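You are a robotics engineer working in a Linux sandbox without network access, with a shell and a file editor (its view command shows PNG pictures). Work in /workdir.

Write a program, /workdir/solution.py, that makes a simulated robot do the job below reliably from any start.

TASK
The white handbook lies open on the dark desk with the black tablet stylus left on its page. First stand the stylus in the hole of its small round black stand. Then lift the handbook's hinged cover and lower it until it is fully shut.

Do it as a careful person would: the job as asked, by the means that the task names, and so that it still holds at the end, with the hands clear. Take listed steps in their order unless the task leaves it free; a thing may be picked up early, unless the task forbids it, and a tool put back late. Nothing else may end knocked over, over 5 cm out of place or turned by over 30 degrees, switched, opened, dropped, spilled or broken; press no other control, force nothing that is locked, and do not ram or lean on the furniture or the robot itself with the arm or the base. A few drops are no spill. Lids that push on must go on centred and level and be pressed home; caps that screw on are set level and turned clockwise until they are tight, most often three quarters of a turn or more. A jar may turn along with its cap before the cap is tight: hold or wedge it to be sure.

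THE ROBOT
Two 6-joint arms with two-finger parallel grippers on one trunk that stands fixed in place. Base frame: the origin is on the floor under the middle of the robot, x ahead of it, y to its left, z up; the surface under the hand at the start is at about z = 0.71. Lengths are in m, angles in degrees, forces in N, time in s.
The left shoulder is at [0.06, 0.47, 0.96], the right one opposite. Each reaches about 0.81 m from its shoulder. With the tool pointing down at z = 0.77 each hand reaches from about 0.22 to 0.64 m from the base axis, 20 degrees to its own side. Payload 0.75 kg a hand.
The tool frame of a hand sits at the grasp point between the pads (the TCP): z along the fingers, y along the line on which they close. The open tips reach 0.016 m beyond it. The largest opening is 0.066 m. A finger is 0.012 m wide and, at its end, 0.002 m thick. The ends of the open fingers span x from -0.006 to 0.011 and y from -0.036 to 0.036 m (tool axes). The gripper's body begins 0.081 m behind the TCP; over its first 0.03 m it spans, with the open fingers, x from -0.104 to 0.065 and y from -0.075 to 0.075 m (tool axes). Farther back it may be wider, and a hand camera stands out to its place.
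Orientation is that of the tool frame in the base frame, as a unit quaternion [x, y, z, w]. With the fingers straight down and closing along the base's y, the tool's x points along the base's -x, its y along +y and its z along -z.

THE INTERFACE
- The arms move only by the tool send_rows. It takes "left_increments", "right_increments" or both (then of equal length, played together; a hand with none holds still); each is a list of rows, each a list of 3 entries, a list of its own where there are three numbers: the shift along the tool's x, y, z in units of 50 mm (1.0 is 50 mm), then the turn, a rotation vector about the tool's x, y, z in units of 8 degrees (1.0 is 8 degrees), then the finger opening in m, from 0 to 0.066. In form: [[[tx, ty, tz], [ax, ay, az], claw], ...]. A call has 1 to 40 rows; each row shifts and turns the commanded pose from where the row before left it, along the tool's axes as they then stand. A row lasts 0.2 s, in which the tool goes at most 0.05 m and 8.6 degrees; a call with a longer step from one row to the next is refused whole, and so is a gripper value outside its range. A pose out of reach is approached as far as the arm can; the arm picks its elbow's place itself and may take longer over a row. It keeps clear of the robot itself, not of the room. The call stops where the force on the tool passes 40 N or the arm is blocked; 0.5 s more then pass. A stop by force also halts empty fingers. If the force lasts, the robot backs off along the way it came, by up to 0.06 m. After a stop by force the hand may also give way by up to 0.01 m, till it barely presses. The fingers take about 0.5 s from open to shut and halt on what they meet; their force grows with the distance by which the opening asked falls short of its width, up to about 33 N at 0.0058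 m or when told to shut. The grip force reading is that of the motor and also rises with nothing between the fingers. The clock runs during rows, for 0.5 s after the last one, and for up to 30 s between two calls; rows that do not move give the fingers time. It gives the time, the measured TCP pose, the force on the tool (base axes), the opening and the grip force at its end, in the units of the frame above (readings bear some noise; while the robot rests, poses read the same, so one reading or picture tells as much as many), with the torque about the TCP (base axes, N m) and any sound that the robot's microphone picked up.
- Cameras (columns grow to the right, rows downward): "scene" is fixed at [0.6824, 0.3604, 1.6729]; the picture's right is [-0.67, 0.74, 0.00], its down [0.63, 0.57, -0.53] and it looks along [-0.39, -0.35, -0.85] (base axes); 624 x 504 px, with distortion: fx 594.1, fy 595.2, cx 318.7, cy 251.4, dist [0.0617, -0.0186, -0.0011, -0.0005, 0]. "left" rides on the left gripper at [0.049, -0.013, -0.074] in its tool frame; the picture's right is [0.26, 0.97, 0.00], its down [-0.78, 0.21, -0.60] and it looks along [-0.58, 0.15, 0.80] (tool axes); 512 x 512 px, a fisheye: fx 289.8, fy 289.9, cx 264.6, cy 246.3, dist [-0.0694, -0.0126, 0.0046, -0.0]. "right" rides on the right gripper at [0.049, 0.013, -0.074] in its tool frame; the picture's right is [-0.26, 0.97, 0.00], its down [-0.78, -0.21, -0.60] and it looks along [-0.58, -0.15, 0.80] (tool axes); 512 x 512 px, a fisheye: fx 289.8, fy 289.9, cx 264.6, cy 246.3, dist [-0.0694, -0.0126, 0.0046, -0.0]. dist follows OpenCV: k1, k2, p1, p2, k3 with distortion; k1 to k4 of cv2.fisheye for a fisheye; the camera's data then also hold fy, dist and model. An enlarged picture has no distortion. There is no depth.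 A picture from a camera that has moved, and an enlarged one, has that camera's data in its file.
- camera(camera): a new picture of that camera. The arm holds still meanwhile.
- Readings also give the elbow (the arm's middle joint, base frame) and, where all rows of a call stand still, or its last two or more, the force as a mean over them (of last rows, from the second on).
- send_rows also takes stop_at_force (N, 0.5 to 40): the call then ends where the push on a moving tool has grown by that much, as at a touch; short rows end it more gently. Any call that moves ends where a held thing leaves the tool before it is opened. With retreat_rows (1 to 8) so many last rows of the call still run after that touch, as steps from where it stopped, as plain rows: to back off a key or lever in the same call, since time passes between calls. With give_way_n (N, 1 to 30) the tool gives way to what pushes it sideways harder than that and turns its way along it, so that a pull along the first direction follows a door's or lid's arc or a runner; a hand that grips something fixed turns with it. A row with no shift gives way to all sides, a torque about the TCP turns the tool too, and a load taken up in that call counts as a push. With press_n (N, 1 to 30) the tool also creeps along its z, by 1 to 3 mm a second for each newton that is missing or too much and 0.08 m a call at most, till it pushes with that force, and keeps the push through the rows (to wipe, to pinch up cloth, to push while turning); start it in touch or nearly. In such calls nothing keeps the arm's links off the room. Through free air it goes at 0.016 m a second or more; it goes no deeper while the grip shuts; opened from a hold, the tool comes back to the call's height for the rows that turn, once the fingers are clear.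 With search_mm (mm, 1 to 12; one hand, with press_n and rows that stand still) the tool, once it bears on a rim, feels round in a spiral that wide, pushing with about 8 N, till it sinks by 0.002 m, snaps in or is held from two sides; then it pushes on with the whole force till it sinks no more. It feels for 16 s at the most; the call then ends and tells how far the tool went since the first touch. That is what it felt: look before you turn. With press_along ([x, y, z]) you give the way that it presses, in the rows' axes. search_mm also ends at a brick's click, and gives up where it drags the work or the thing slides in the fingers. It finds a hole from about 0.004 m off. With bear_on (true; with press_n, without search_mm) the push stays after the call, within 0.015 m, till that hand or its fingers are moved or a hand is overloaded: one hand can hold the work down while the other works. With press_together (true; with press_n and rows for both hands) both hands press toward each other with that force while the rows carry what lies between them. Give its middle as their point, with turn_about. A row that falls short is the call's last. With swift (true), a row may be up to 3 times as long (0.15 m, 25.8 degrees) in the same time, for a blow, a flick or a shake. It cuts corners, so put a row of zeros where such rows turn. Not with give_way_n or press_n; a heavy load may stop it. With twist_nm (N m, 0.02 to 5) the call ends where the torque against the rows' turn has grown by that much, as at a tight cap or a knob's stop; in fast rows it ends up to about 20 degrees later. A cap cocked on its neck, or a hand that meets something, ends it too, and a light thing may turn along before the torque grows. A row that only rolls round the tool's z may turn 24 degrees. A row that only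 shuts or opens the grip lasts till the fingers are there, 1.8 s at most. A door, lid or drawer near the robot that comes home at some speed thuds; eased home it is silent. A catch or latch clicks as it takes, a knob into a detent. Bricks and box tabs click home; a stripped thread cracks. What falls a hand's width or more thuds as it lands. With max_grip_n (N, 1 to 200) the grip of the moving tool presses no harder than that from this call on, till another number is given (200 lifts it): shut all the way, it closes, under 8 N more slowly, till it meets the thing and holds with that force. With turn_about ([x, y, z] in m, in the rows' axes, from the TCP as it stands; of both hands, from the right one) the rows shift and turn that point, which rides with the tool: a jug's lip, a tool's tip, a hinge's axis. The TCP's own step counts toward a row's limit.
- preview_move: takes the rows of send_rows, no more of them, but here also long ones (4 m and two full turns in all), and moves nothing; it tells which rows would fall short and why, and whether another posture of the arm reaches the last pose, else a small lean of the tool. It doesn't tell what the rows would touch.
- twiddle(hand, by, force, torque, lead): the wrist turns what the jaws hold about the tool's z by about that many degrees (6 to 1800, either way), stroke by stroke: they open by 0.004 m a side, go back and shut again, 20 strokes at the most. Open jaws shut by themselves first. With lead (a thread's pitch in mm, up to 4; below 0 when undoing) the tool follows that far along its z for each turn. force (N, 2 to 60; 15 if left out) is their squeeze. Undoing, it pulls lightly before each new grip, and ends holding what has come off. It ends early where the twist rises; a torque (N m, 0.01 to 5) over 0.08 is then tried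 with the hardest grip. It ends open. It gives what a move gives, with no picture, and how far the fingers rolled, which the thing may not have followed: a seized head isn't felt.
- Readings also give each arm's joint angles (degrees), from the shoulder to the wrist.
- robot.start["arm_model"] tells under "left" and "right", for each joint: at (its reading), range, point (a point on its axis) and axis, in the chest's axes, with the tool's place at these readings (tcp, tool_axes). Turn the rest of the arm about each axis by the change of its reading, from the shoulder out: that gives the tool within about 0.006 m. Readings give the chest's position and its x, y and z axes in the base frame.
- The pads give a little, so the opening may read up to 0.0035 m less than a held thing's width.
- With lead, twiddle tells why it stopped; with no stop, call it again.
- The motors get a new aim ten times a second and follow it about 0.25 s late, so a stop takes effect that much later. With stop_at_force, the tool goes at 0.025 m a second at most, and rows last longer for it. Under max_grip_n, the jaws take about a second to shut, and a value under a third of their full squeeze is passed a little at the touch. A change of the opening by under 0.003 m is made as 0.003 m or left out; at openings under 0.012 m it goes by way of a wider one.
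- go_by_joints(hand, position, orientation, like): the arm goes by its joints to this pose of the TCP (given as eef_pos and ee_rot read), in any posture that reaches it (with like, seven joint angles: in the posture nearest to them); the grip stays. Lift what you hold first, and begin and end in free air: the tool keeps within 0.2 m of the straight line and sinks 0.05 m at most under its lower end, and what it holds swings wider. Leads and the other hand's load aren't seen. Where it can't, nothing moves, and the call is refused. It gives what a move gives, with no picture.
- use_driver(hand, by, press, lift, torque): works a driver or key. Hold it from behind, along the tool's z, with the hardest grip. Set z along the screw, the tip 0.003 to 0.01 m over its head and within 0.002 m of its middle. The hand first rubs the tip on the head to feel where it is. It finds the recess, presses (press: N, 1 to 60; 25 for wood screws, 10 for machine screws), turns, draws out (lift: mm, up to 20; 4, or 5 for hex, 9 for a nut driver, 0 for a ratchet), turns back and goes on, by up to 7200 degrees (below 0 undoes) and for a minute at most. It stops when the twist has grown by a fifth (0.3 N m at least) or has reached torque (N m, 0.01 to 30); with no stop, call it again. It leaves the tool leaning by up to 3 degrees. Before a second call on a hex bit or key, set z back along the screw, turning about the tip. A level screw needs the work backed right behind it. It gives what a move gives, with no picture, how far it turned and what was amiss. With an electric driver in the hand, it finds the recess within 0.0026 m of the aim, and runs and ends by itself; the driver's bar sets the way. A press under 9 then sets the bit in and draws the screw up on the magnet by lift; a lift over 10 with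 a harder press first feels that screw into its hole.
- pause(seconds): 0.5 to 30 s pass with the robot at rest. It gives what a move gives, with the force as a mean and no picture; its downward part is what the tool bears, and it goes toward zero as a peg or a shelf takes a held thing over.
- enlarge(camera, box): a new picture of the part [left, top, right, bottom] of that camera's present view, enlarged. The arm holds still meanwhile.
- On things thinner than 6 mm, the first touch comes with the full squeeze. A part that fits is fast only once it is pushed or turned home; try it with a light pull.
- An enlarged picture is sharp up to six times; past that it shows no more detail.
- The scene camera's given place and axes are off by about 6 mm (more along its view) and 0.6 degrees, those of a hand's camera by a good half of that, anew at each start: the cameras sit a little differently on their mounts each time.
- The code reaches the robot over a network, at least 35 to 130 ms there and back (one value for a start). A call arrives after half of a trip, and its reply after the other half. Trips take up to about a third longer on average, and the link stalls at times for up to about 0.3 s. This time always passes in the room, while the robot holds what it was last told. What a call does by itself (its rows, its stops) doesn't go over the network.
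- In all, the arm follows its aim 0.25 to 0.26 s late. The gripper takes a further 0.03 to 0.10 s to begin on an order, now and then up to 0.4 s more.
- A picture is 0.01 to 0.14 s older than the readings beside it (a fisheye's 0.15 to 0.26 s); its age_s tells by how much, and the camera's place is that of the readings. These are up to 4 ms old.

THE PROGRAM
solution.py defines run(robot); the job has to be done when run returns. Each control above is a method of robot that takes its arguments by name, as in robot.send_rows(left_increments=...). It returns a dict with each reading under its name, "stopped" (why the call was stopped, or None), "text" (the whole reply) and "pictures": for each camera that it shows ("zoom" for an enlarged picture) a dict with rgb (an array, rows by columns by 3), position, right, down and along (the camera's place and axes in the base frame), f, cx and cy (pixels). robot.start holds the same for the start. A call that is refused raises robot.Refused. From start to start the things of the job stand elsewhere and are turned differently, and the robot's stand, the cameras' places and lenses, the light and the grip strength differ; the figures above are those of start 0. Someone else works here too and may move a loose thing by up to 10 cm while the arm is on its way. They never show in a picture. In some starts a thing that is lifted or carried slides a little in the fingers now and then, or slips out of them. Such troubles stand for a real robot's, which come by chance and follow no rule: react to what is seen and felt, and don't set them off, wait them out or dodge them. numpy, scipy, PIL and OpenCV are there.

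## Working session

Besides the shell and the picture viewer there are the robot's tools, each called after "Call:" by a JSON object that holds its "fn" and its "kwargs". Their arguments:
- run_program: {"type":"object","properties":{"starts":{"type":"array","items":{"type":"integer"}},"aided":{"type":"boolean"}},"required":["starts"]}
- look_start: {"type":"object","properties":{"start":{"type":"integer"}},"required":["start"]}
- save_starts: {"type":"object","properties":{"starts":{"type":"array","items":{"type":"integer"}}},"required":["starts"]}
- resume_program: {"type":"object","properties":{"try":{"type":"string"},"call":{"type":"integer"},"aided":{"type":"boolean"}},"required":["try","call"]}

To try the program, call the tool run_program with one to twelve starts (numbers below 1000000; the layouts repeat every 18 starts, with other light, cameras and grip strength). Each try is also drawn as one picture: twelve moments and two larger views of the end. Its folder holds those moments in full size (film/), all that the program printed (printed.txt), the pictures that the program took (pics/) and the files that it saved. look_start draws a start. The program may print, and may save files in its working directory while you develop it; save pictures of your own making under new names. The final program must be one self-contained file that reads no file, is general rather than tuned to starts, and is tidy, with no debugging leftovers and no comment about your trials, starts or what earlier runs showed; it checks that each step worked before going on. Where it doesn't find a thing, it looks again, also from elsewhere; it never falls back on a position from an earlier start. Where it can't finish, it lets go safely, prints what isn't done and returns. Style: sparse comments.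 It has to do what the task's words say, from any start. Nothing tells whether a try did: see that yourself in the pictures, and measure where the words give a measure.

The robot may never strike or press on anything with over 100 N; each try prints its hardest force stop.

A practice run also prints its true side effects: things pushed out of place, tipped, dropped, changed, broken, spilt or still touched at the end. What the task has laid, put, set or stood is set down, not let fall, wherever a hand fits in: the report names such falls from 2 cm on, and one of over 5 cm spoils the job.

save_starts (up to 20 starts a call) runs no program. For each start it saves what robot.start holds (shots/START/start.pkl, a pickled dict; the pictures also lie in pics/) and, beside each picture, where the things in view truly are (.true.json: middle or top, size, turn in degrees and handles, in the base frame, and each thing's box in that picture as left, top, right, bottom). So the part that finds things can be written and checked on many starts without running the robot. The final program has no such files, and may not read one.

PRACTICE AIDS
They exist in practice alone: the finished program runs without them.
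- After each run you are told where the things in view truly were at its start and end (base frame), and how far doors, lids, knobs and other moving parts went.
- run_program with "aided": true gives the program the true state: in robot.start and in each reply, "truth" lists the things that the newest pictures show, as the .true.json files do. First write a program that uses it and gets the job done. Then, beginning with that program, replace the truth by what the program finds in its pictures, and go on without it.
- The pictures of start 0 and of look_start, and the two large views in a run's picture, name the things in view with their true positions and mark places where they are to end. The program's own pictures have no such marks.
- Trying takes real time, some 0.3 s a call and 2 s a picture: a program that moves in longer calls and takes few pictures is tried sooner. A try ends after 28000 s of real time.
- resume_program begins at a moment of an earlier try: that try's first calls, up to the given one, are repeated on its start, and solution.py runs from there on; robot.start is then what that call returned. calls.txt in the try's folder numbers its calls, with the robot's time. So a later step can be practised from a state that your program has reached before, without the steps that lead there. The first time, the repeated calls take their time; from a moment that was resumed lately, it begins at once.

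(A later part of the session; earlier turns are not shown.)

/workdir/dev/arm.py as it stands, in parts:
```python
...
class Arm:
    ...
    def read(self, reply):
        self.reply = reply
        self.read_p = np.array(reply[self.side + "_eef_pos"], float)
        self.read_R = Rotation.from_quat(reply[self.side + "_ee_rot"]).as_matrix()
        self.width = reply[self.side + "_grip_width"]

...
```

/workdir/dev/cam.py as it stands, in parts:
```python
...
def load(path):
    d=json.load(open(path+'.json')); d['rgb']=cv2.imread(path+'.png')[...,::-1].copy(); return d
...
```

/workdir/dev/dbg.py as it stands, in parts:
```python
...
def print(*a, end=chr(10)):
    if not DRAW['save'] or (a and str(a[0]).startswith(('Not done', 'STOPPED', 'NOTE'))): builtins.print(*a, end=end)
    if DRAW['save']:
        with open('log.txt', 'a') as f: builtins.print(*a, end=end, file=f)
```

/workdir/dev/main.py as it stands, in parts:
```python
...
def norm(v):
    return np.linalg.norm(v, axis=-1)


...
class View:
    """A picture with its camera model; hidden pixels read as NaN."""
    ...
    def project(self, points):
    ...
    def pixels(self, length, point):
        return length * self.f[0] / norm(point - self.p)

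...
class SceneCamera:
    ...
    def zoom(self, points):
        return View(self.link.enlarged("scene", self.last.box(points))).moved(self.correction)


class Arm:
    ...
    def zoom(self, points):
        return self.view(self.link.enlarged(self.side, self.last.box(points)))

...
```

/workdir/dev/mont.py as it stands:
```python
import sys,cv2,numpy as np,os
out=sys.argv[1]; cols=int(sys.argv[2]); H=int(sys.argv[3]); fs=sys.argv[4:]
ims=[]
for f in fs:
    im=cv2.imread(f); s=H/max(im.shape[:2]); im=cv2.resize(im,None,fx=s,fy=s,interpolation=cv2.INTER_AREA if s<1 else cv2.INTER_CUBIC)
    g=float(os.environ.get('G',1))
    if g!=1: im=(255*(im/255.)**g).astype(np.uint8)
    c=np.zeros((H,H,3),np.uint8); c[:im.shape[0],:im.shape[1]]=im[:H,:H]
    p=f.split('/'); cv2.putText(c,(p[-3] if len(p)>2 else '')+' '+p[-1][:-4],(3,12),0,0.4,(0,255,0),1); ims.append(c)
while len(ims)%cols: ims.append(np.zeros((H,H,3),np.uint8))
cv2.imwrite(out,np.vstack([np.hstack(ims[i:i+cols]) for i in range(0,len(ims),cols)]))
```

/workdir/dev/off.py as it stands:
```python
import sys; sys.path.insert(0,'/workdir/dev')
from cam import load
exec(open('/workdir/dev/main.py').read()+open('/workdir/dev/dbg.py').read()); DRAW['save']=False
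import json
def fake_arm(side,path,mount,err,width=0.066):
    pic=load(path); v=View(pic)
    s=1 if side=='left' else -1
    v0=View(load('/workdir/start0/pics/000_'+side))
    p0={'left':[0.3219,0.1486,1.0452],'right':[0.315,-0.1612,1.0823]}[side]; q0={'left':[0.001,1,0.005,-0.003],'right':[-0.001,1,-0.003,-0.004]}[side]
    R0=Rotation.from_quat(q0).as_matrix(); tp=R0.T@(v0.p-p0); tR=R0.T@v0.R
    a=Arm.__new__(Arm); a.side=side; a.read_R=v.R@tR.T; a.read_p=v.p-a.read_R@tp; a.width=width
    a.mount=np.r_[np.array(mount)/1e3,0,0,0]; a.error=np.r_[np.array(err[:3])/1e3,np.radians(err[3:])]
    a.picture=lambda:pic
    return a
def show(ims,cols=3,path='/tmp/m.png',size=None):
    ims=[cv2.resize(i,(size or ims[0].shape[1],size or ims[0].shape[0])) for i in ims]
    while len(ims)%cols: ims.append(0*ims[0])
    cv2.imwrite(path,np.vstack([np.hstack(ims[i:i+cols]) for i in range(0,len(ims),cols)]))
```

Call:
{"fn": "run_program", "kwargs": {"starts": [18,21,23,25,28,30], "aided": true}}

```text
start 18: the program ran to its end; ended at 127 s after 113 calls; force stops 0; side effects: stylus was dropped, not set down; picture: runs/021_start18/film.png
truly, at the start (base frame, m): stylus middle [0.344, -0.038, 0.73], turned -90.0 degrees; pen stand middle [0.491, -0.262, 0.723], turned -70.0 degrees; handbook cover middle [0.39, 0.219, 0.744], turned to 170.0 degrees (shut 0.0, open 170.0); handbook middle [0.39, 0.0, 0.717], turned -90.0 degrees; low d piano key middle [0.575, -0.145, 0.734], turned to -0.0 degrees (shut 0.0, open 4.0); low c piano key middle [0.576, -0.122, 0.734], turned to -0.0 degrees (shut 0.0, open 4.0); low e piano key middle [0.583, -0.167, 0.734], turned to -0.0 degrees (shut 0.0, open 4.0); low f piano key middle [0.585, -0.185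, 0.734], turned to -0.0 degrees (shut 0.0, open 4.0); low g piano key middle [0.584, -0.208, 0.734], turned to -0.0 degrees (shut 0.0, open 4.0); low c sharp piano key middle [0.598, -0.131, 0.739], turned to -0.0 degrees (shut 0.0, open 4.0); low a piano key middle [0.587, -0.23, 0.734], turned to -0.0 degrees (shut 0.0, open 4.0); low d sharp piano key middle [0.601, -0.152, 0.739], turned to -0.0 degrees (shut 0.0, open 4.0); low f sharp piano key middle [0.607, -0.194, 0.739], turned to -0.0 degrees (shut 0.0, open 4.0); low b piano key middle [0.595, -0.252, 0.734], turned to -0.0 degrees (shut 0.0, open 4.0); low g sharp piano key middle [0.61, -0.215, 0.739], turned to -0.0 degrees (shut 0.0, open 4.0)
truly, at the end (base frame, m): stylus middle [0.396, -0.184, 0.715], turned -107.0 degrees; pen stand middle [0.491, -0.262, 0.723], turned -70.0 degrees; handbook cover middle [0.39, 0.219, 0.744], turned to 170.0 degrees (shut 0.0, open 170.0); felt cleaning block middle [0.56, 0.2, 0.726], turned -78.0 degrees; handbook middle [0.39, 0.0, 0.717], turned -90.0 degrees; test button middle [0.582, 0.335, 0.746], slid to -0.0 (shut 0.0, open 0.002); low a piano key middle [0.587, -0.23, 0.734], turned to -0.0 degrees (shut 0.0, open 4.0); low g piano key middle [0.584, -0.208, 0.734], turned to -0.0 degrees (shut 0.0, open 4.0); low b piano key middle [0.595, -0.252, 0.734], turned to -0.0 degrees (shut 0.0, open 4.0); high d piano key middle [0.596, -0.293, 0.734], turned to -0.0 degrees (shut 0.0, open 4.0); high c piano key middle [0.598, -0.27, 0.734], turned to -0.0 degrees (shut 0.0, open 4.0); low f piano key middle [0.585, -0.185, 0.734], turned to -0.0 degrees (shut 0.0, open 4.0); high e piano key middle [0.604, -0.315, 0.734], turned to -0.0 degrees (shut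 0.0, open 4.0); low e piano key middle [0.583, -0.167, 0.734], turned to -0.0 degrees (shut 0.0, open 4.0); low d piano key middle [0.575, -0.145, 0.734], turned to -0.0 degrees (shut 0.0, open 4.0); low a sharp piano key middle [0.613, -0.237, 0.739], turned to -0.0 degrees (shut 0.0, open 4.0)
truly, parts that move: handbook cover turns from 0 (shut) to 170 (open) degrees: 170 at the start, 170 to 170 on the way, 170 at the end; low d piano key turns from 0 (shut) to 4 (open) degrees: -0 at the start, -0 to -0 on the way, -0 at the end; low c piano key turns from 0 (shut) to 4 (open) degrees: -0 at the start, -0 to -0 on the way, -0 at the end; low e piano key turns from 0 (shut) to 4 (open) degrees: -0 at the start, -0 to -0 on the way, -0 at the end; low f piano key turns from 0 (shut) to 4 (open) degrees: -0 at the start, -0 to -0 on the way, -0 at the end; low g piano key turns from 0 (shut) to 4 (open) degrees: -0 at the start, -0 to -0 on the way, -0 at the end; low c sharp piano key turns from 0 (shut) to 4 (open) degrees: -0 at the start, -0 to -0 on the way, -0 at the end; low a piano key turns from 0 (shut) to 4 (open) degrees: -0 at the start, -0 to -0 on the way, -0 at the end
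NOTE 52.4 heard thud
STOPPED drop test 0.62 t=54.0 stylus [[0.396, -0.184, 0.715], -107.0, 91]
Not done: the stylus is not in its stand and the handbook is not shut (the stylus is not to be seen).

start 21: the program ran to its end; ended at 170 s after 172 calls; force stops 0; side effects: stylus was dropped, not set down; picture: runs/021_start21/film.png
truly, at the start (base frame, m): stylus middle [0.294, -0.037, 0.73], turned -90.0 degrees; pen stand middle [0.371, -0.263, 0.723], turned -116.0 degrees; handbook cover middle [0.34, 0.219, 0.744], turned to 170.0 degrees (shut 0.0, open 170.0); handbook middle [0.34, 0.0, 0.717], turned -90.0 degrees; low d piano key middle [0.525, -0.145, 0.734], turned to -0.0 degrees (shut 0.0, open 4.0); low c piano key middle [0.526, -0.122, 0.734], turned to -0.0 degrees (shut 0.0, open 4.0); low e piano key middle [0.533, -0.167, 0.734], turned to -0.0 degrees (shut 0.0, open 4.0); low c sharp piano key middle [0.548, -0.131, 0.739], turned to -0.0 degrees (shut 0.0, open 4.0); low f piano key middle [0.535, -0.185, 0.734], turned to -0.0 degrees (shut 0.0, open 4.0); low d sharp piano key middle [0.551, -0.152, 0.739], turned to -0.0 degrees (shut 0.0, open 4.0); low g piano key middle [0.534, -0.208, 0.734], turned to -0.0 degrees (shut 0.0, open 4.0); low a piano key middle [0.537, -0.23, 0.734], turned to -0.0 degrees (shut 0.0, open 4.0); low f sharp piano key middle [0.557, -0.194, 0.739], turned to -0.0 degrees (shut 0.0, open 4.0); low g sharp piano key middle [0.56, -0.215, 0.739], turned to -0.0 degrees (shut 0.0, open 4.0); low b piano key middle [0.545, -0.251, 0.734], turned to -0.0 degrees (shut 0.0, open 4.0); low a sharp piano key middle [0.564, -0.236, 0.739], turned to -0.0 degrees (shut 0.0, open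 4.0)
truly, at the end (base frame, m): stylus middle [0.31, -0.197, 0.715], turned -110.0 degrees; pen stand middle [0.371, -0.263, 0.723], turned -116.0 degrees; handbook cover middle [0.34, 0.219, 0.744], turned to 170.0 degrees (shut 0.0, open 170.0); felt cleaning block middle [0.51, 0.2, 0.726], turned -78.0 degrees; test button middle [0.532, 0.335, 0.746], slid to -0.0 (shut 0.0, open 0.002); low a piano key middle [0.537, -0.23, 0.734], turned to -0.0 degrees (shut 0.0, open 4.0); low g piano key middle [0.534, -0.208, 0.734], turned to -0.0 degrees (shut 0.0, open 4.0); low b piano key middle [0.545, -0.251, 0.734], turned to -0.0 degrees (shut 0.0, open 4.0); low f piano key middle [0.535, -0.185, 0.734], turned to -0.0 degrees (shut 0.0, open 4.0); cord tester middle [0.55, 0.335, 0.726], turned -90.0 degrees; high c piano key middle [0.548, -0.27, 0.734], turned to -0.0 degrees (shut 0.0, open 4.0); low e piano key middle [0.533, -0.167, 0.734], turned to -0.0 degrees (shut 0.0, open 4.0); high d piano key middle [0.546, -0.293, 0.734], turned to -0.0 degrees (shut 0.0, open 4.0); low d piano key middle [0.525, -0.145, 0.734], turned to -0.0 degrees (shut 0.0, open 4.0); low g sharp piano key middle [0.56, -0.215, 0.739], turned to -0.0 degrees (shut 0.0, open 4.0); low a sharp piano key middle [0.564, -0.236, 0.739], turned to -0.0 degrees (shut 0.0, open 4.0)
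truly, parts that move: handbook cover turns from 0 (shut) to 170 (open) degrees: 170 at the start, 170 to 170 on the way, 170 at the end; low d piano key turns from 0 (shut) to 4 (open) degrees: -0 at the start, -0 to -0 on the way, -0 at the end; low c piano key turns from 0 (shut) to 4 (open) degrees: -0 at the start, -0 to -0 on the way, -0 at the end; low e piano key turns from 0 (shut) to 4 (open) degrees: -0 at the start, -0 to -0 on the way, -0 at the end; low c sharp piano key turns from 0 (shut) to 4 (open) degrees: -0 at the start, -0 to -0 on the way, -0 at the end; low f piano key turns from 0 (shut) to 4 (open) degrees: -0 at the start, -0 to -0 on the way, -0 at the end; low d sharp piano key turns from 0 (shut) to 4 (open) degrees: -0 at the start, -0 to -0 on the way, -0 at the end; low g piano key turns from 0 (shut) to 4 (open) degrees: -0 at the start, -0 to -0 on the way, -0 at the end
NOTE 52.7 heard thud
STOPPED drop test 0.87 t=54.2 stylus [[0.31, -0.197, 0.715], -110.0, 91]
Not done: the stylus is not in its stand and the handbook is not shut (the stylus is not to be seen).

start 23: the program ran to its end; ended at 135 s after 124 calls; force stops 0; side effects: stylus was dropped, not set down; picture: runs/021_start23/film.png
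truly, at the start (base frame, m): stylus middle [0.344, -0.038, 0.73], turned -90.0 degrees; pen stand middle [0.466, -0.202, 0.723], turned -152.0 degrees; handbook cover middle [0.39, 0.219, 0.744], turned to 170.0 degrees (shut 0.0, open 170.0); handbook middle [0.39, 0.0, 0.717], turned -90.0 degrees
truly, at the end (base frame, m): stylus middle [0.381, -0.157, 0.715], turned -115.0 degrees; pen stand middle [0.466, -0.202, 0.723], turned -152.0 degrees; handbook cover middle [0.389, 0.218, 0.744], turned to 170.0 degrees (shut 0.0, open 170.0); felt cleaning block middle [0.56, 0.2, 0.726], turned -78.0 degrees; test button middle [0.582, 0.335, 0.746], slid to -0.0 (shut 0.0, open 0.002); low g piano key middle [0.584, -0.208, 0.734], turned to -0.0 degrees (shut 0.0, open 4.0); low a piano key middle [0.587, -0.23, 0.734], turned to -0.0 degrees (shut 0.0, open 4.0); low f piano key middle [0.585, -0.185, 0.734], turned to -0.0 degrees (shut 0.0, open 4.0); low b piano key middle [0.595, -0.252, 0.734], turned to -0.0 degrees (shut 0.0, open 4.0); low e piano key middle [0.583, -0.167, 0.734], turned to -0.0 degrees (shut 0.0, open 4.0); low d piano key middle [0.575, -0.145, 0.734], turned to -0.0 degrees (shut 0.0, open 4.0); high c piano key middle [0.598, -0.27, 0.734], turned to -0.0 degrees (shut 0.0, open 4.0); high d piano key middle [0.596, -0.293, 0.734], turned to -0.0 degrees (shut 0.0, open 4.0); low g sharp piano key middle [0.61, -0.215, 0.739], turned to -0.0 degrees (shut 0.0, open 4.0); low f sharp piano key middle [0.607, -0.194, 0.739], turned to -0.0 degrees (shut 0.0, open 4.0); low c piano key middle [0.576, -0.122, 0.734], turned to -0.0 degrees (shut 0.0, open 4.0)
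truly, parts that move: handbook cover turns from 0 (shut) to 170 (open) degrees: 170 at the start, 170 to 170 on the way, 170 at the end; test button slides from 0 (shut) to 2 (open) mm: -0 at the start, -0 to -0 on the way, -0 at the end; ctrl key slides from 0 (shut) to 2 (open) mm: -0 at the start, -0 to -0 on the way, -0 at the end; low c piano key turns from 0 (shut) to 4 (open) degrees: -0 at the start, -0 to -0 on the way, -0 at the end; fn key slides from 0 (shut) to 2 (open) mm: -0 at the start, -0 to -0 on the way, -0 at the end; shift key slides from 0 (shut) to 2 (open) mm: -0 at the start, -0 to -0 on the way, -0 at the end; caps key slides from 0 (shut) to 2 (open) mm: -0 at the start, -0 to -0 on the way, -0 at the end; low d piano key turns from 0 (shut) to 4 (open) degrees: -0 at the start, -0 to -0 on the way, -0 at the end
NOTE 65.8 heard thud, thud
STOPPED drop test 0.59 t=67.5 stylus [[0.381, -0.157, 0.715], -115.0, 91]
Not done: the stylus is not in its stand and the handbook is not shut (the stylus is not to be seen).

start 25: the program ran to its end; ended at 142 s after 138 calls; force stops 0; side effects: stylus was dropped, not set down; picture: runs/021_start25/film.png
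truly, at the start (base frame, m): stylus middle [0.294, -0.037, 0.73], turned -90.0 degrees; pen stand middle [0.241, -0.258, 0.723], turned 82.0 degrees; handbook cover middle [0.34, 0.219, 0.744], turned to 170.0 degrees (shut 0.0, open 170.0); handbook middle [0.34, 0.0, 0.717], turned -90.0 degrees; felt cleaning block middle [0.51, 0.2, 0.726], turned -78.0 degrees; test button middle [0.532, 0.335, 0.746], slid to -0.0 (shut 0.0, open 0.002); cord tester middle [0.55, 0.335, 0.726], turned -90.0 degrees
truly, at the end (base frame, m): stylus middle [0.244, -0.174, 0.715], turned -91.0 degrees; pen stand middle [0.241, -0.258, 0.723], turned 82.0 degrees; handbook cover middle [0.34, 0.219, 0.744], turned to 170.0 degrees (shut 0.0, open 170.0); felt cleaning block middle [0.51, 0.2, 0.726], turned -78.0 degrees; test button middle [0.532, 0.335, 0.746], slid to -0.0 (shut 0.0, open 0.002); low a piano key middle [0.537, -0.23, 0.734], turned to -0.0 degrees (shut 0.0, open 4.0); low g piano key middle [0.534, -0.208, 0.734], turned to -0.0 degrees (shut 0.0, open 4.0); low b piano key middle [0.545, -0.251, 0.734], turned to -0.0 degrees (shut 0.0, open 4.0); low f piano key middle [0.535, -0.185, 0.734], turned to -0.0 degrees (shut 0.0, open 4.0); high c piano key middle [0.548, -0.27, 0.734], turned to -0.0 degrees (shut 0.0, open 4.0); high d piano key middle [0.546, -0.293, 0.734], turned to -0.0 degrees (shut 0.0, open 4.0); low e piano key middle [0.533, -0.167, 0.734], turned to -0.0 degrees (shut 0.0, open 4.0); low d piano key middle [0.525, -0.145, 0.734], turned to -0.0 degrees (shut 0.0, open 4.0); low g sharp piano key middle [0.56, -0.215, 0.739], turned to -0.0 degrees (shut 0.0, open 4.0); low a sharp piano key middle [0.564, -0.236, 0.739],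 turned to -0.0 degrees (shut 0.0, open 4.0); low f sharp piano key middle [0.557, -0.194, 0.739], turned to -0.0 degrees (shut 0.0, open 4.0)
truly, parts that move: handbook cover turns from 0 (shut) to 170 (open) degrees: 170 at the start, 170 to 170 on the way, 170 at the end; test button slides from 0 (shut) to 2 (open) mm: -0 at the start, -0 to -0 on the way, -0 at the end; ctrl key slides from 0 (shut) to 2 (open) mm: -0 at the start, -0 to -0 on the way, -0 at the end; low c piano key turns from 0 (shut) to 4 (open) degrees: -0 at the start, -0 to -0 on the way, -0 at the end; fn key slides from 0 (shut) to 2 (open) mm: -0 at the start, -0 to -0 on the way, -0 at the end; shift key slides from 0 (shut) to 2 (open) mm: -0 at the start, -0 to -0 on the way, -0 at the end; caps key slides from 0 (shut) to 2 (open) mm: -0 at the start, -0 to -0 on the way, -0 at the end; low d piano key turns from 0 (shut) to 4 (open) degrees: -0 at the start, -0 to -0 on the way, -0 at the end
NOTE 47.4 heard thud
STOPPED drop test 0.71 t=49.2 stylus [[0.244, -0.174, 0.715], -91.0, 91]
Not done: the stylus is not in its stand and the handbook is not shut (the stylus is not to be seen).

start 28: the program ran to its end; ended at 123 s after 117 calls; force stops 0; side effects: stylus was dropped, not set down; picture: runs/021_start28/film.png
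truly, at the start (base frame, m): stylus middle [0.294, 0.013, 0.73], turned -90.0 degrees; pen stand middle [0.416, -0.138, 0.723], turned -44.0 degrees; handbook cover middle [0.34, 0.269, 0.744], turned to 170.0 degrees (shut 0.0, open 170.0); handbook middle [0.34, 0.05, 0.717], turned -90.0 degrees; low d piano key middle [0.525, -0.095, 0.734], turned to -0.0 degrees (shut 0.0, open 4.0); low c piano key middle [0.526, -0.072, 0.734], turned to -0.0 degrees (shut 0.0, open 4.0); low e piano key middle [0.533, -0.117, 0.734], turned to -0.0 degrees (shut 0.0, open 4.0); low f piano key middle [0.535, -0.135, 0.734], turned to -0.0 degrees (shut 0.0, open 4.0); low c sharp piano key middle [0.548, -0.081, 0.739], turned to -0.0 degrees (shut 0.0, open 4.0); low d sharp piano key middle [0.551, -0.102, 0.739], turned to -0.0 degrees (shut 0.0, open 4.0); low g piano key middle [0.534, -0.158, 0.734], turned to -0.0 degrees (shut 0.0, open 4.0); low a piano key middle [0.537, -0.18, 0.734], turned to -0.0 degrees (shut 0.0, open 4.0); low f sharp piano key middle [0.557, -0.144, 0.739], turned to -0.0 degrees (shut 0.0, open 4.0); low g sharp piano key middle [0.56, -0.165, 0.739], turned to -0.0 degrees (shut 0.0, open 4.0); low b piano key middle [0.545, -0.201, 0.734], turned to -0.0 degrees (shut 0.0, open 4.0); low a sharp piano key middle [0.564, -0.186, 0.739], turned to -0.0 degrees (shut 0.0, open 4.0)
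truly, at the end (base frame, m): stylus middle [0.382, -0.096, 0.715], turned -109.0 degrees; pen stand middle [0.416, -0.138, 0.723], turned -44.0 degrees; handbook cover middle [0.34, 0.269, 0.744], turned to 170.0 degrees (shut 0.0, open 170.0); low a piano key middle [0.537, -0.18, 0.734], turned to -0.0 degrees (shut 0.0, open 4.0); high d piano key middle [0.546, -0.243, 0.734], turned to -0.0 degrees (shut 0.0, open 4.0); low g piano key middle [0.534, -0.158, 0.734], turned to -0.0 degrees (shut 0.0, open 4.0); low b piano key middle [0.545, -0.201, 0.734], turned to -0.0 degrees (shut 0.0, open 4.0); high c piano key middle [0.548, -0.22, 0.734], turned to -0.0 degrees (shut 0.0, open 4.0); high e piano key middle [0.554, -0.265, 0.734], turned to -0.0 degrees (shut 0.0, open 4.0); low f piano key middle [0.535, -0.135, 0.734], turned to -0.0 degrees (shut 0.0, open 4.0); low a sharp piano key middle [0.564, -0.186, 0.739], turned to -0.0 degrees (shut 0.0, open 4.0); high f piano key middle [0.557, -0.283, 0.734], turned to -0.0 degrees (shut 0.0, open 4.0); low e piano key middle [0.533, -0.117, 0.734], turned to -0.0 degrees (shut 0.0, open 4.0); felt cleaning block middle [0.51, 0.25, 0.726], turned -78.0 degrees; high c sharp piano key middle [0.57, -0.229, 0.739], turned to -0.0 degrees (shut 0.0, open 4.0); low g sharp piano key middle [0.56, -0.165, 0.739], turned to -0.0 degrees (shut 0.0, open 4.0)
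truly, parts that move: handbook cover turns from 0 (shut) to 170 (open) degrees: 170 at the start, 170 to 170 on the way, 170 at the end; low d piano key turns from 0 (shut) to 4 (open) degrees: -0 at the start, -0 to -0 on the way, -0 at the end; low c piano key turns from 0 (shut) to 4 (open) degrees: -0 at the start, -0 to -0 on the way, -0 at the end; low e piano key turns from 0 (shut) to 4 (open) degrees: -0 at the start, -0 to -0 on the way, -0 at the end; low f piano key turns from 0 (shut) to 4 (open) degrees: -0 at the start, -0 to -0 on the way, -0 at the end; low c sharp piano key turns from 0 (shut) to 4 (open) degrees: -0 at the start, -0 to -0 on the way, -0 at the end; low d sharp piano key turns from 0 (shut) to 4 (open) degrees: -0 at the start, -0 to -0 on the way, -0 at the end; low g piano key turns from 0 (shut) to 4 (open) degrees: -0 at the start, -0 to -0 on the way, -0 at the end
NOTE 61.8 heard thud
STOPPED drop test 0.28 t=63.3 stylus [[0.382, -0.096, 0.715], -109.0, 91]
Not done: the stylus is not in its stand and the handbook is not shut (the stylus is not to be seen).

start 30: the program ran to its end; ended at 160 s after 138 calls; force stops 0; side effects: none; picture: runs/021_start30/film.png
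truly, at the start (base frame, m): stylus middle [0.344, -0.037, 0.73], turned -90.0 degrees; pen stand middle [0.458, -0.342, 0.723], turned -170.0 degrees; handbook cover middle [0.39, 0.219, 0.744], turned to 170.0 degrees (shut 0.0, open 170.0); handbook middle [0.39, 0.0, 0.717], turned -90.0 degrees; felt cleaning block middle [0.56, 0.2, 0.726], turned -78.0 degrees; low c piano key middle [0.576, -0.122, 0.734], turned to -0.0 degrees (shut 0.0, open 4.0)
truly, at the end (base frame, m): stylus middle [0.383, -0.238, 0.715], turned -131.0 degrees; pen stand middle [0.458, -0.342, 0.723], turned -170.0 degrees; handbook cover middle [0.391, 0.218, 0.744], turned to 170.0 degrees (shut 0.0, open 170.0); felt cleaning block middle [0.56, 0.2, 0.726], turned -78.0 degrees; test button middle [0.582, 0.335, 0.746], slid to -0.0 (shut 0.0, open 0.002); low g piano key middle [0.584, -0.208, 0.734], turned to -0.0 degrees (shut 0.0, open 4.0); low a piano key middle [0.587, -0.23, 0.734], turned to -0.0 degrees (shut 0.0, open 4.0); handbook middle [0.389, -0.001, 0.717], turned -90.0 degrees; low f piano key middle [0.585, -0.185, 0.734], turned to -0.0 degrees (shut 0.0, open 4.0); low b piano key middle [0.595, -0.251, 0.734], turned to -0.0 degrees (shut 0.0, open 4.0); low e piano key middle [0.583, -0.167, 0.734], turned to -0.0 degrees (shut 0.0, open 4.0); high c piano key middle [0.598, -0.27, 0.734], turned to -0.0 degrees (shut 0.0, open 4.0); low d piano key middle [0.575, -0.145, 0.734], turned to -0.0 degrees (shut 0.0, open 4.0); high d piano key middle [0.596, -0.293, 0.734], turned to -0.0 degrees (shut 0.0, open 4.0); low g sharp piano key middle [0.61, -0.215, 0.739], turned to -0.0 degrees (shut 0.0, open 4.0); low f sharp piano key middle [0.607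, -0.194, 0.739], turned to -0.0 degrees (shut 0.0, open 4.0)
truly, parts that move: handbook cover turns from 0 (shut) to 170 (open) degrees: 170 at the start, 170 to 170 on the way, 170 at the end; low c piano key turns from 0 (shut) to 4 (open) degrees: -0 at the start, -0 to -0 on the way, -0 at the end; test button slides from 0 (shut) to 2 (open) mm: -0 at the start, -0 to -0 on the way, -0 at the end; ctrl key slides from 0 (shut) to 2 (open) mm: -0 at the start, -0 to -0 on the way, -0 at the end; fn key slides from 0 (shut) to 2 (open) mm: -0 at the start, -0 to -0 on the way, -0 at the end; shift key slides from 0 (shut) to 2 (open) mm: -0 at the start, -0 to -0 on the way, -0 at the end; caps key slides from 0 (shut) to 2 (open) mm: -0 at the start, -0 to -0 on the way, -0 at the end; low d piano key turns from 0 (shut) to 4 (open) degrees: -0 at the start, -0 to -0 on the way, -0 at the end
NOTE 85.6 heard thud, thud
STOPPED drop test 0.81 t=87.2 stylus [[0.383, -0.238, 0.715], -131.0, 91]
Not done: the stylus is not in its stand and the handbook is not shut (the stylus is not to be seen).
```

```bash
cd /workdir && for s in 18 21; do echo == $s; sed -n '/drop test/,$p' runs/021_start$s/log.txt | grep -a -v "localise\|upright" | cut -c1-200 | head -24; done; python3 - <<'EOF'
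import glob,cv2,numpy as np
ims=[]
for s in (18,21,23,25,28,30):
    f=sorted(glob.glob(f'/workdir/runs/021_start{s}/pics/*scene.png'))
    ims.append(cv2.resize(cv2.imread(f[-1]),(468,378)))
cv2.imwrite('/tmp/m.png',np.vstack([np.hstack(ims[:3]),np.hstack(ims[3:])]))
EOF
```

```text
== 18
STOPPED drop test 0.62 t=54.0 stylus [[0.396, -0.184, 0.715], -107.0, 91]
[23]book [385.8  16.3  -0.5] [24 23 24 23 23 24] t=87.6 handbook [[0.39, 0.0, 0.717], -90.0, 0]
[24]   stand [ 484.8 -246.1  710. ] hole 1.0 23 15 10
stand [ 484.8 -246.1  710. ] t=87.6 pen stand [[0.491, -0.262, 0.723], -70.0, 0]
[25][26]   lying [(array([ 391.4, -156.5,  716. ]), -19, 0.45), (array([ 386.1, -154.6,  716. ]), 159, 0.42)]
[27][28]   lying [(array([ 381.4, -153. ,  716. ]), -19, 0.42), (array([ 382.9, -153.7,  716. ]), 160, 0.27)]
[29][30]   lying [(array([483.5, 183.2, 715.6]), -84, 0.3), (array([485. , 164.9, 715.5]), 94, 0.27)]
[31][32]   lying [(array([486.8, 147. , 715.7]), -84, 0.27), (array([488.3, 129.7, 715.7]), 94, 0.23)]
[34][35]   lying [(array([ 385.6, -158.4,  716. ]), -20, 0.32), (array([ 383.1, -162.1,  716. ]), 162, 0.49)]
[36][37]   lying [(array([ 366.8, -152.1,  716. ]), -21, 0.46), (array([ 363.9, -149.3,  716. ]), 159, 0.27)]
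[38][39]   lying [(array([349.7, 126.9, 729.5]), 179, 0.27), (array([359.5, 127. , 729.5]), 1, 0.28)]
[40][41]   lying [(array([ 398.6, -163.5,  716. ]), -21, 0.28), (array([ 401.5, -164.5,  716. ]), 160, 0.2)]
[43][44]   lying [(array([ 563.2, -302.2,  716. ]), -82, 0.36), (array([ 563. , -300.6,  716. ]), 98, 0.41)]
[45][46]   lying [(array([ 566.5, -327.3,  716. ]), -82, 0.36), (array([ 567.3, -333.3,  716. ]), 98, 0.38)]
[47][48]   lying [(array([ 562.4, -296.1,  716. ]), -82, 0.38), (array([ 561.8, -291.4,  716. ]), 98, 0.34)]
[49][50]   lying [(array([ 569.9, -356.5,  716. ]), -83, 0.39), (array([ 570.4, -354.9,  716. ]), 98, 0.23)]
[52][53]   lying [(array([ 391.9, -163.8,  716. ]), -19, 0.31), (array([ 384.7, -162.3,  716. ]), 162, 0.38)]
[54][55]   lying [(array([ 569.5, -352.3,  716. ]), -83, 0.42), (array([ 570.9, -357.6,  716. ]), 98, 0.36)]
[56][57]   lying [(array([ 561.7, -292.6,  716. ]), -82, 0.35), (array([ 563.2, -304.2,  716. ]), 98, 0.36)]
[58][59]   lying [(array([ 558.1, -266.1,  716. ]), -82, 0.38), (array([ 558.9, -272.3,  716. ]), 98, 0.3)]
[61][62]   lying [(array([ 390.2, -165. ,  716. ]), -18, 0.34), (array([ 385.3, -162.3,  716. ]), 162, 0.45)]
[63][64]   lying [(array([ 561.1, -333.3,  716. ]), -85, 0.24), (array([ 559.3, -321.7,  716. ]), 95, 0.23)]
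[65][66]   lying [(array([ 554.9, -288.4,  716. ]), -85, 0.18), (array([ 555.4, -284.7,  716. ]), 100, 0.2)]
[67][68]   lying [(array([ 549.7, -246.5,  716. ]), -84, 0.2), (array([ 552. , -248.5,  716. ]), 99, 0.27)]
== 21
STOPPED drop test 0.87 t=54.2 stylus [[0.31, -0.197, 0.715], -110.0, 91]
[23]book [334.1  -3.2   0.7] [23 22 21 21 23 24] t=86.8 
[24]   stand [ 369.2 -265.1  709.9] hole 1.0 21 33 10
stand [ 369.2 -265.1  710. ] t=86.8 pen stand [[0.371, -0.263, 0.723], -116.0, 0]
[25][26]   lying [(array([ 311.4, -195.6,  716. ]), -20, 0.26), (array([ 306.2, -193. ,  716. ]), 159, 0.27)]
[27][28]   lying [(array([446.3,  25.5, 716. ]), -88, 0.36), (array([446.3,  29.7, 716. ]), 90, 0.31)]
[29][30]   lying [(array([447.3, -42.8, 716. ]), -88, 0.36), (array([447.2, -32.1, 716. ]), 90, 0.34)]
[31][32]   lying [(array([446.8,  -8.1, 716. ]), -88, 0.31), (array([446.9, -14.9, 716. ]), 90, 0.32)]
[34][35]   lying [(array([171.6, 110. , 716. ]), -89, 0.45), (array([171.6, 103.7, 716. ]), 90, 0.45)]
[36][37]   lying [(array([ 309.1, -195.5,  716. ]), -22, 0.38), (array([ 301.9, -196.2,  716. ]), 161, 0.5)]
[38][39]   lying [(array([172.2,  47.1, 716. ]), -89, 0.32), (array([172.2,  45.5, 716. ]), 90, 0.31)]
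[40][41]   lying [(array([171.9,  83.3, 716. ]), -89, 0.42), (array([171.9,  84.4, 716. ]), 90, 0.43)]
[43][44]   lying [(array([ 517.3, -317.6,  716. ]), -81, 0.53), (array([ 516.1, -311.1,  716. ]), 99, 0.47)]
[45][46]   lying [(array([ 521.9, -344.5,  716. ]), -81, 0.35), (array([ 520.5, -337.4,  716. ]), 99, 0.46)]
[47][48]   lying [(array([ 515.6, -307.7,  716. ]), -81, 0.51), (array([ 515.7, -308.3,  716. ]), 99, 0.46)]
[49][50]   lying [(array([ 525.1, -364.2,  716. ]), -80, 0.39), (array([ 525.5, -370. ,  716. ]), 99, 0.38)]
[52][53]   lying [(array([ 307.5, -195.7,  716. ]), -19, 0.36), (array([ 299.3, -193.5,  716. ]), 161, 0.45)]
[54][55]   lying [(array([ 526.1, -382.4,  716. ]), -82, 0.34), (array([ 521.9, -352.1,  716. ]), 99, 0.2)]
[56][57]   lying [(array([ 291.9, -189.6,  716. ]), -18, 0.22), (array([ 292.8, -191.4,  716. ]), 161, 0.35)]
[58][59]   lying [(array([ 528.8, -401.7,  716. ]), -82, 0.42), (array([ 526.2, -381.1,  716. ]), 99, 0.22)]
[61][62]   lying [(array([ 315.4, -197.4,  716. ]), -22, 0.35), (array([ 301.6, -195. ,  716. ]), 162, 0.38)]
[63][64]   lying [(array([ 291.4, -191.9,  716. ]), -18, 0.27), (array([ 292.5, -191.6,  716. ]), 162, 0.26)]
[65][66]   lying [(array([ 316.8, -197.7,  716. ]), -22, 0.32), (array([ 319.3, -198.9,  716. ]), 158, 0.18)]
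[67][68]   lying [(array([ 515.4, -337. ,  716. ]), -82, 0.34), (array([ 513.6, -326. ,  716. ]), 100, 0.32)]
```

View /tmp/m.png

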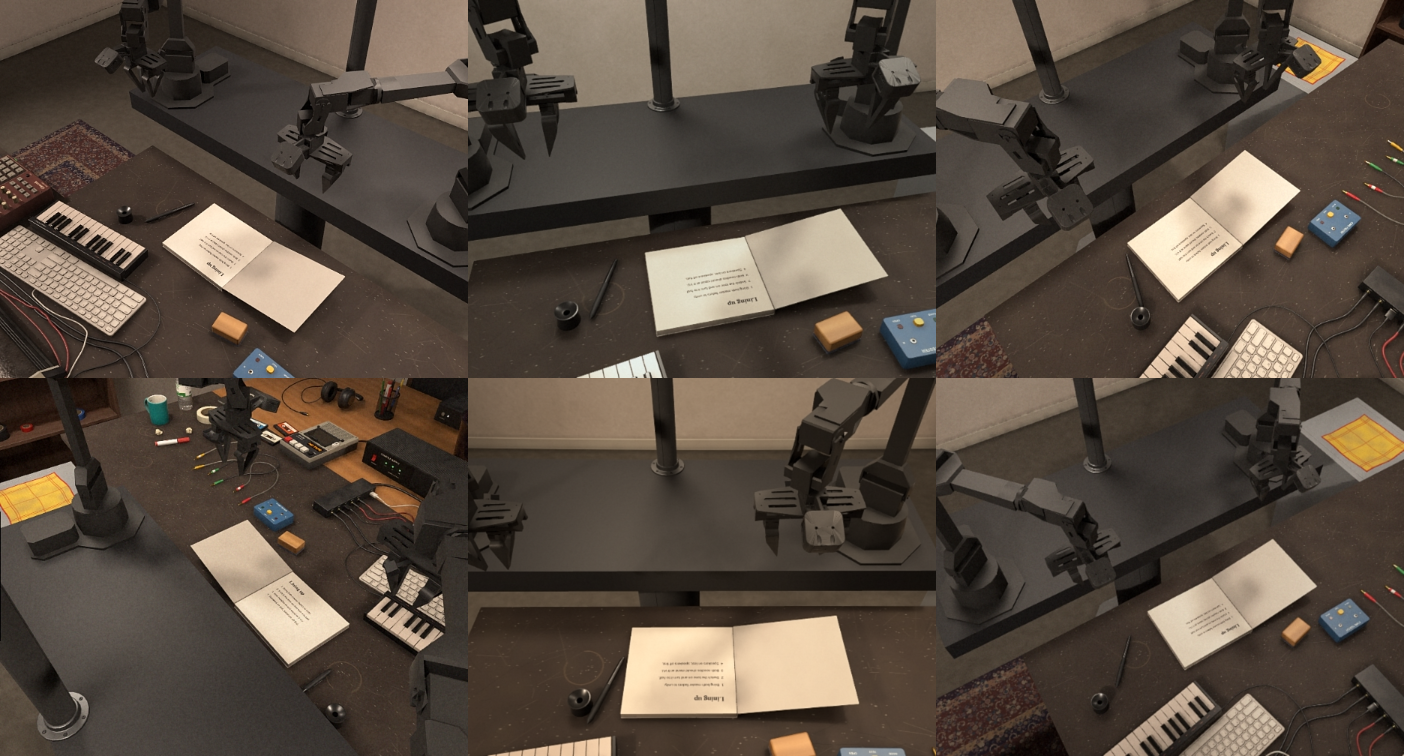

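```bash
cd /workdir && python3 dev/mont.py /tmp/m.png 4 400 runs/021_start18/fit025.jpg runs/021_start18/fit034.jpg runs/021_start18/fit052.jpg runs/021_start18/fit061.jpg runs/021_start21/fit025.jpg runs/021_start21/fit036.jpg runs/021_start21/fit052.jpg runs/021_start21/fit061.jpg
```

```text
(no output)
```

View /tmp/m.png

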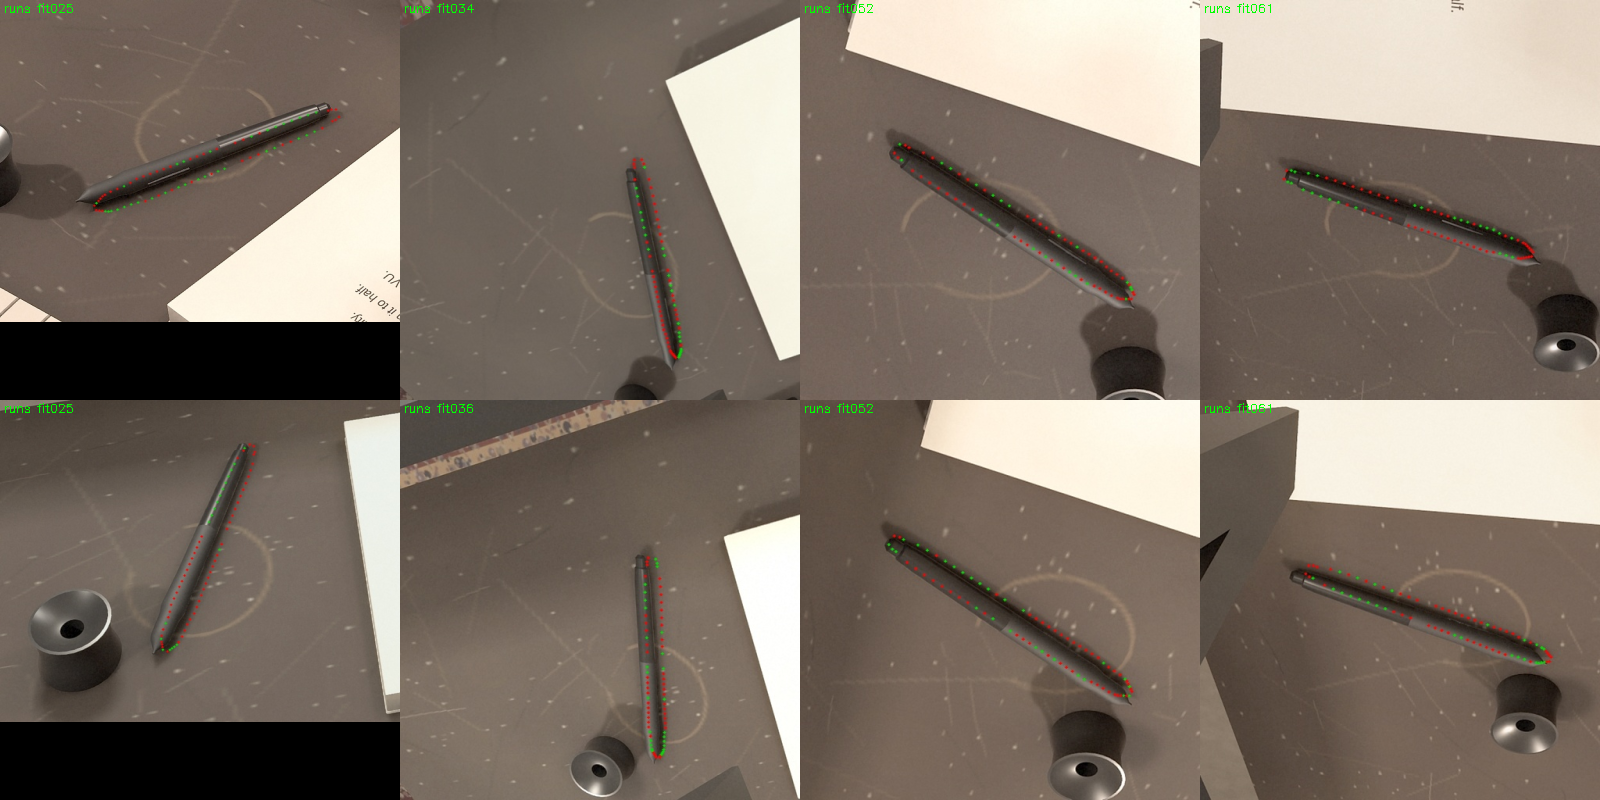

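```bash
cd /workdir && cat > dev/t21.py <<'EOF'
exec(open('/workdir/dev/off.py').read())
import glob
END={18:([0.396,-0.184,0.715],-107),21:([0.31,-0.197,0.715],-110),23:([0.381,-0.157,0.715],-115),25:([0.244,-0.174,0.715],-91),28:([0.382,-0.096,0.715],-109),30:([0.383,-0.238,0.715],-131)}
def zooms(n):
    mid=np.array(END[n][0]); out=[]
    fs=sorted(glob.glob(f'/workdir/runs/021_start{n}/pics/*zoom.png'))
    for f in fs[8:]:
        pic=load(f[:-4]); v=View(pic); uv=v.project(mid)
        if norm(uv-np.array(v.gray.shape[::-1])/2)<70 and v.pixels(0.153,mid)>200 and not any(norm(v.p-o[1].p)<0.02 for o in out): out.append((pic,v))
    return out
if __name__=='__main__':
    ims=[]
    for n in END:
        z=zooms(n); print(n,len(z))
        for pic,v in z[:3]+z[:3-len(z[:3])]:
            rgb=cv2.GaussianBlur(pic['rgb'].astype(np.float32),(0,0),1.3)
            c=np.log((rgb[...,0]+4)/(rgb[...,2]+4)); m=np.median(c)
            ims.append(cv2.cvtColor(np.clip(160+(c-m)*700,0,255).astype(np.uint8),cv2.COLOR_GRAY2BGR))
    show(ims,6,size=270)
EOF
python3 dev/t21.py
```

```text
18 1
21 3
23 2
25 0
28 3
30 1
```

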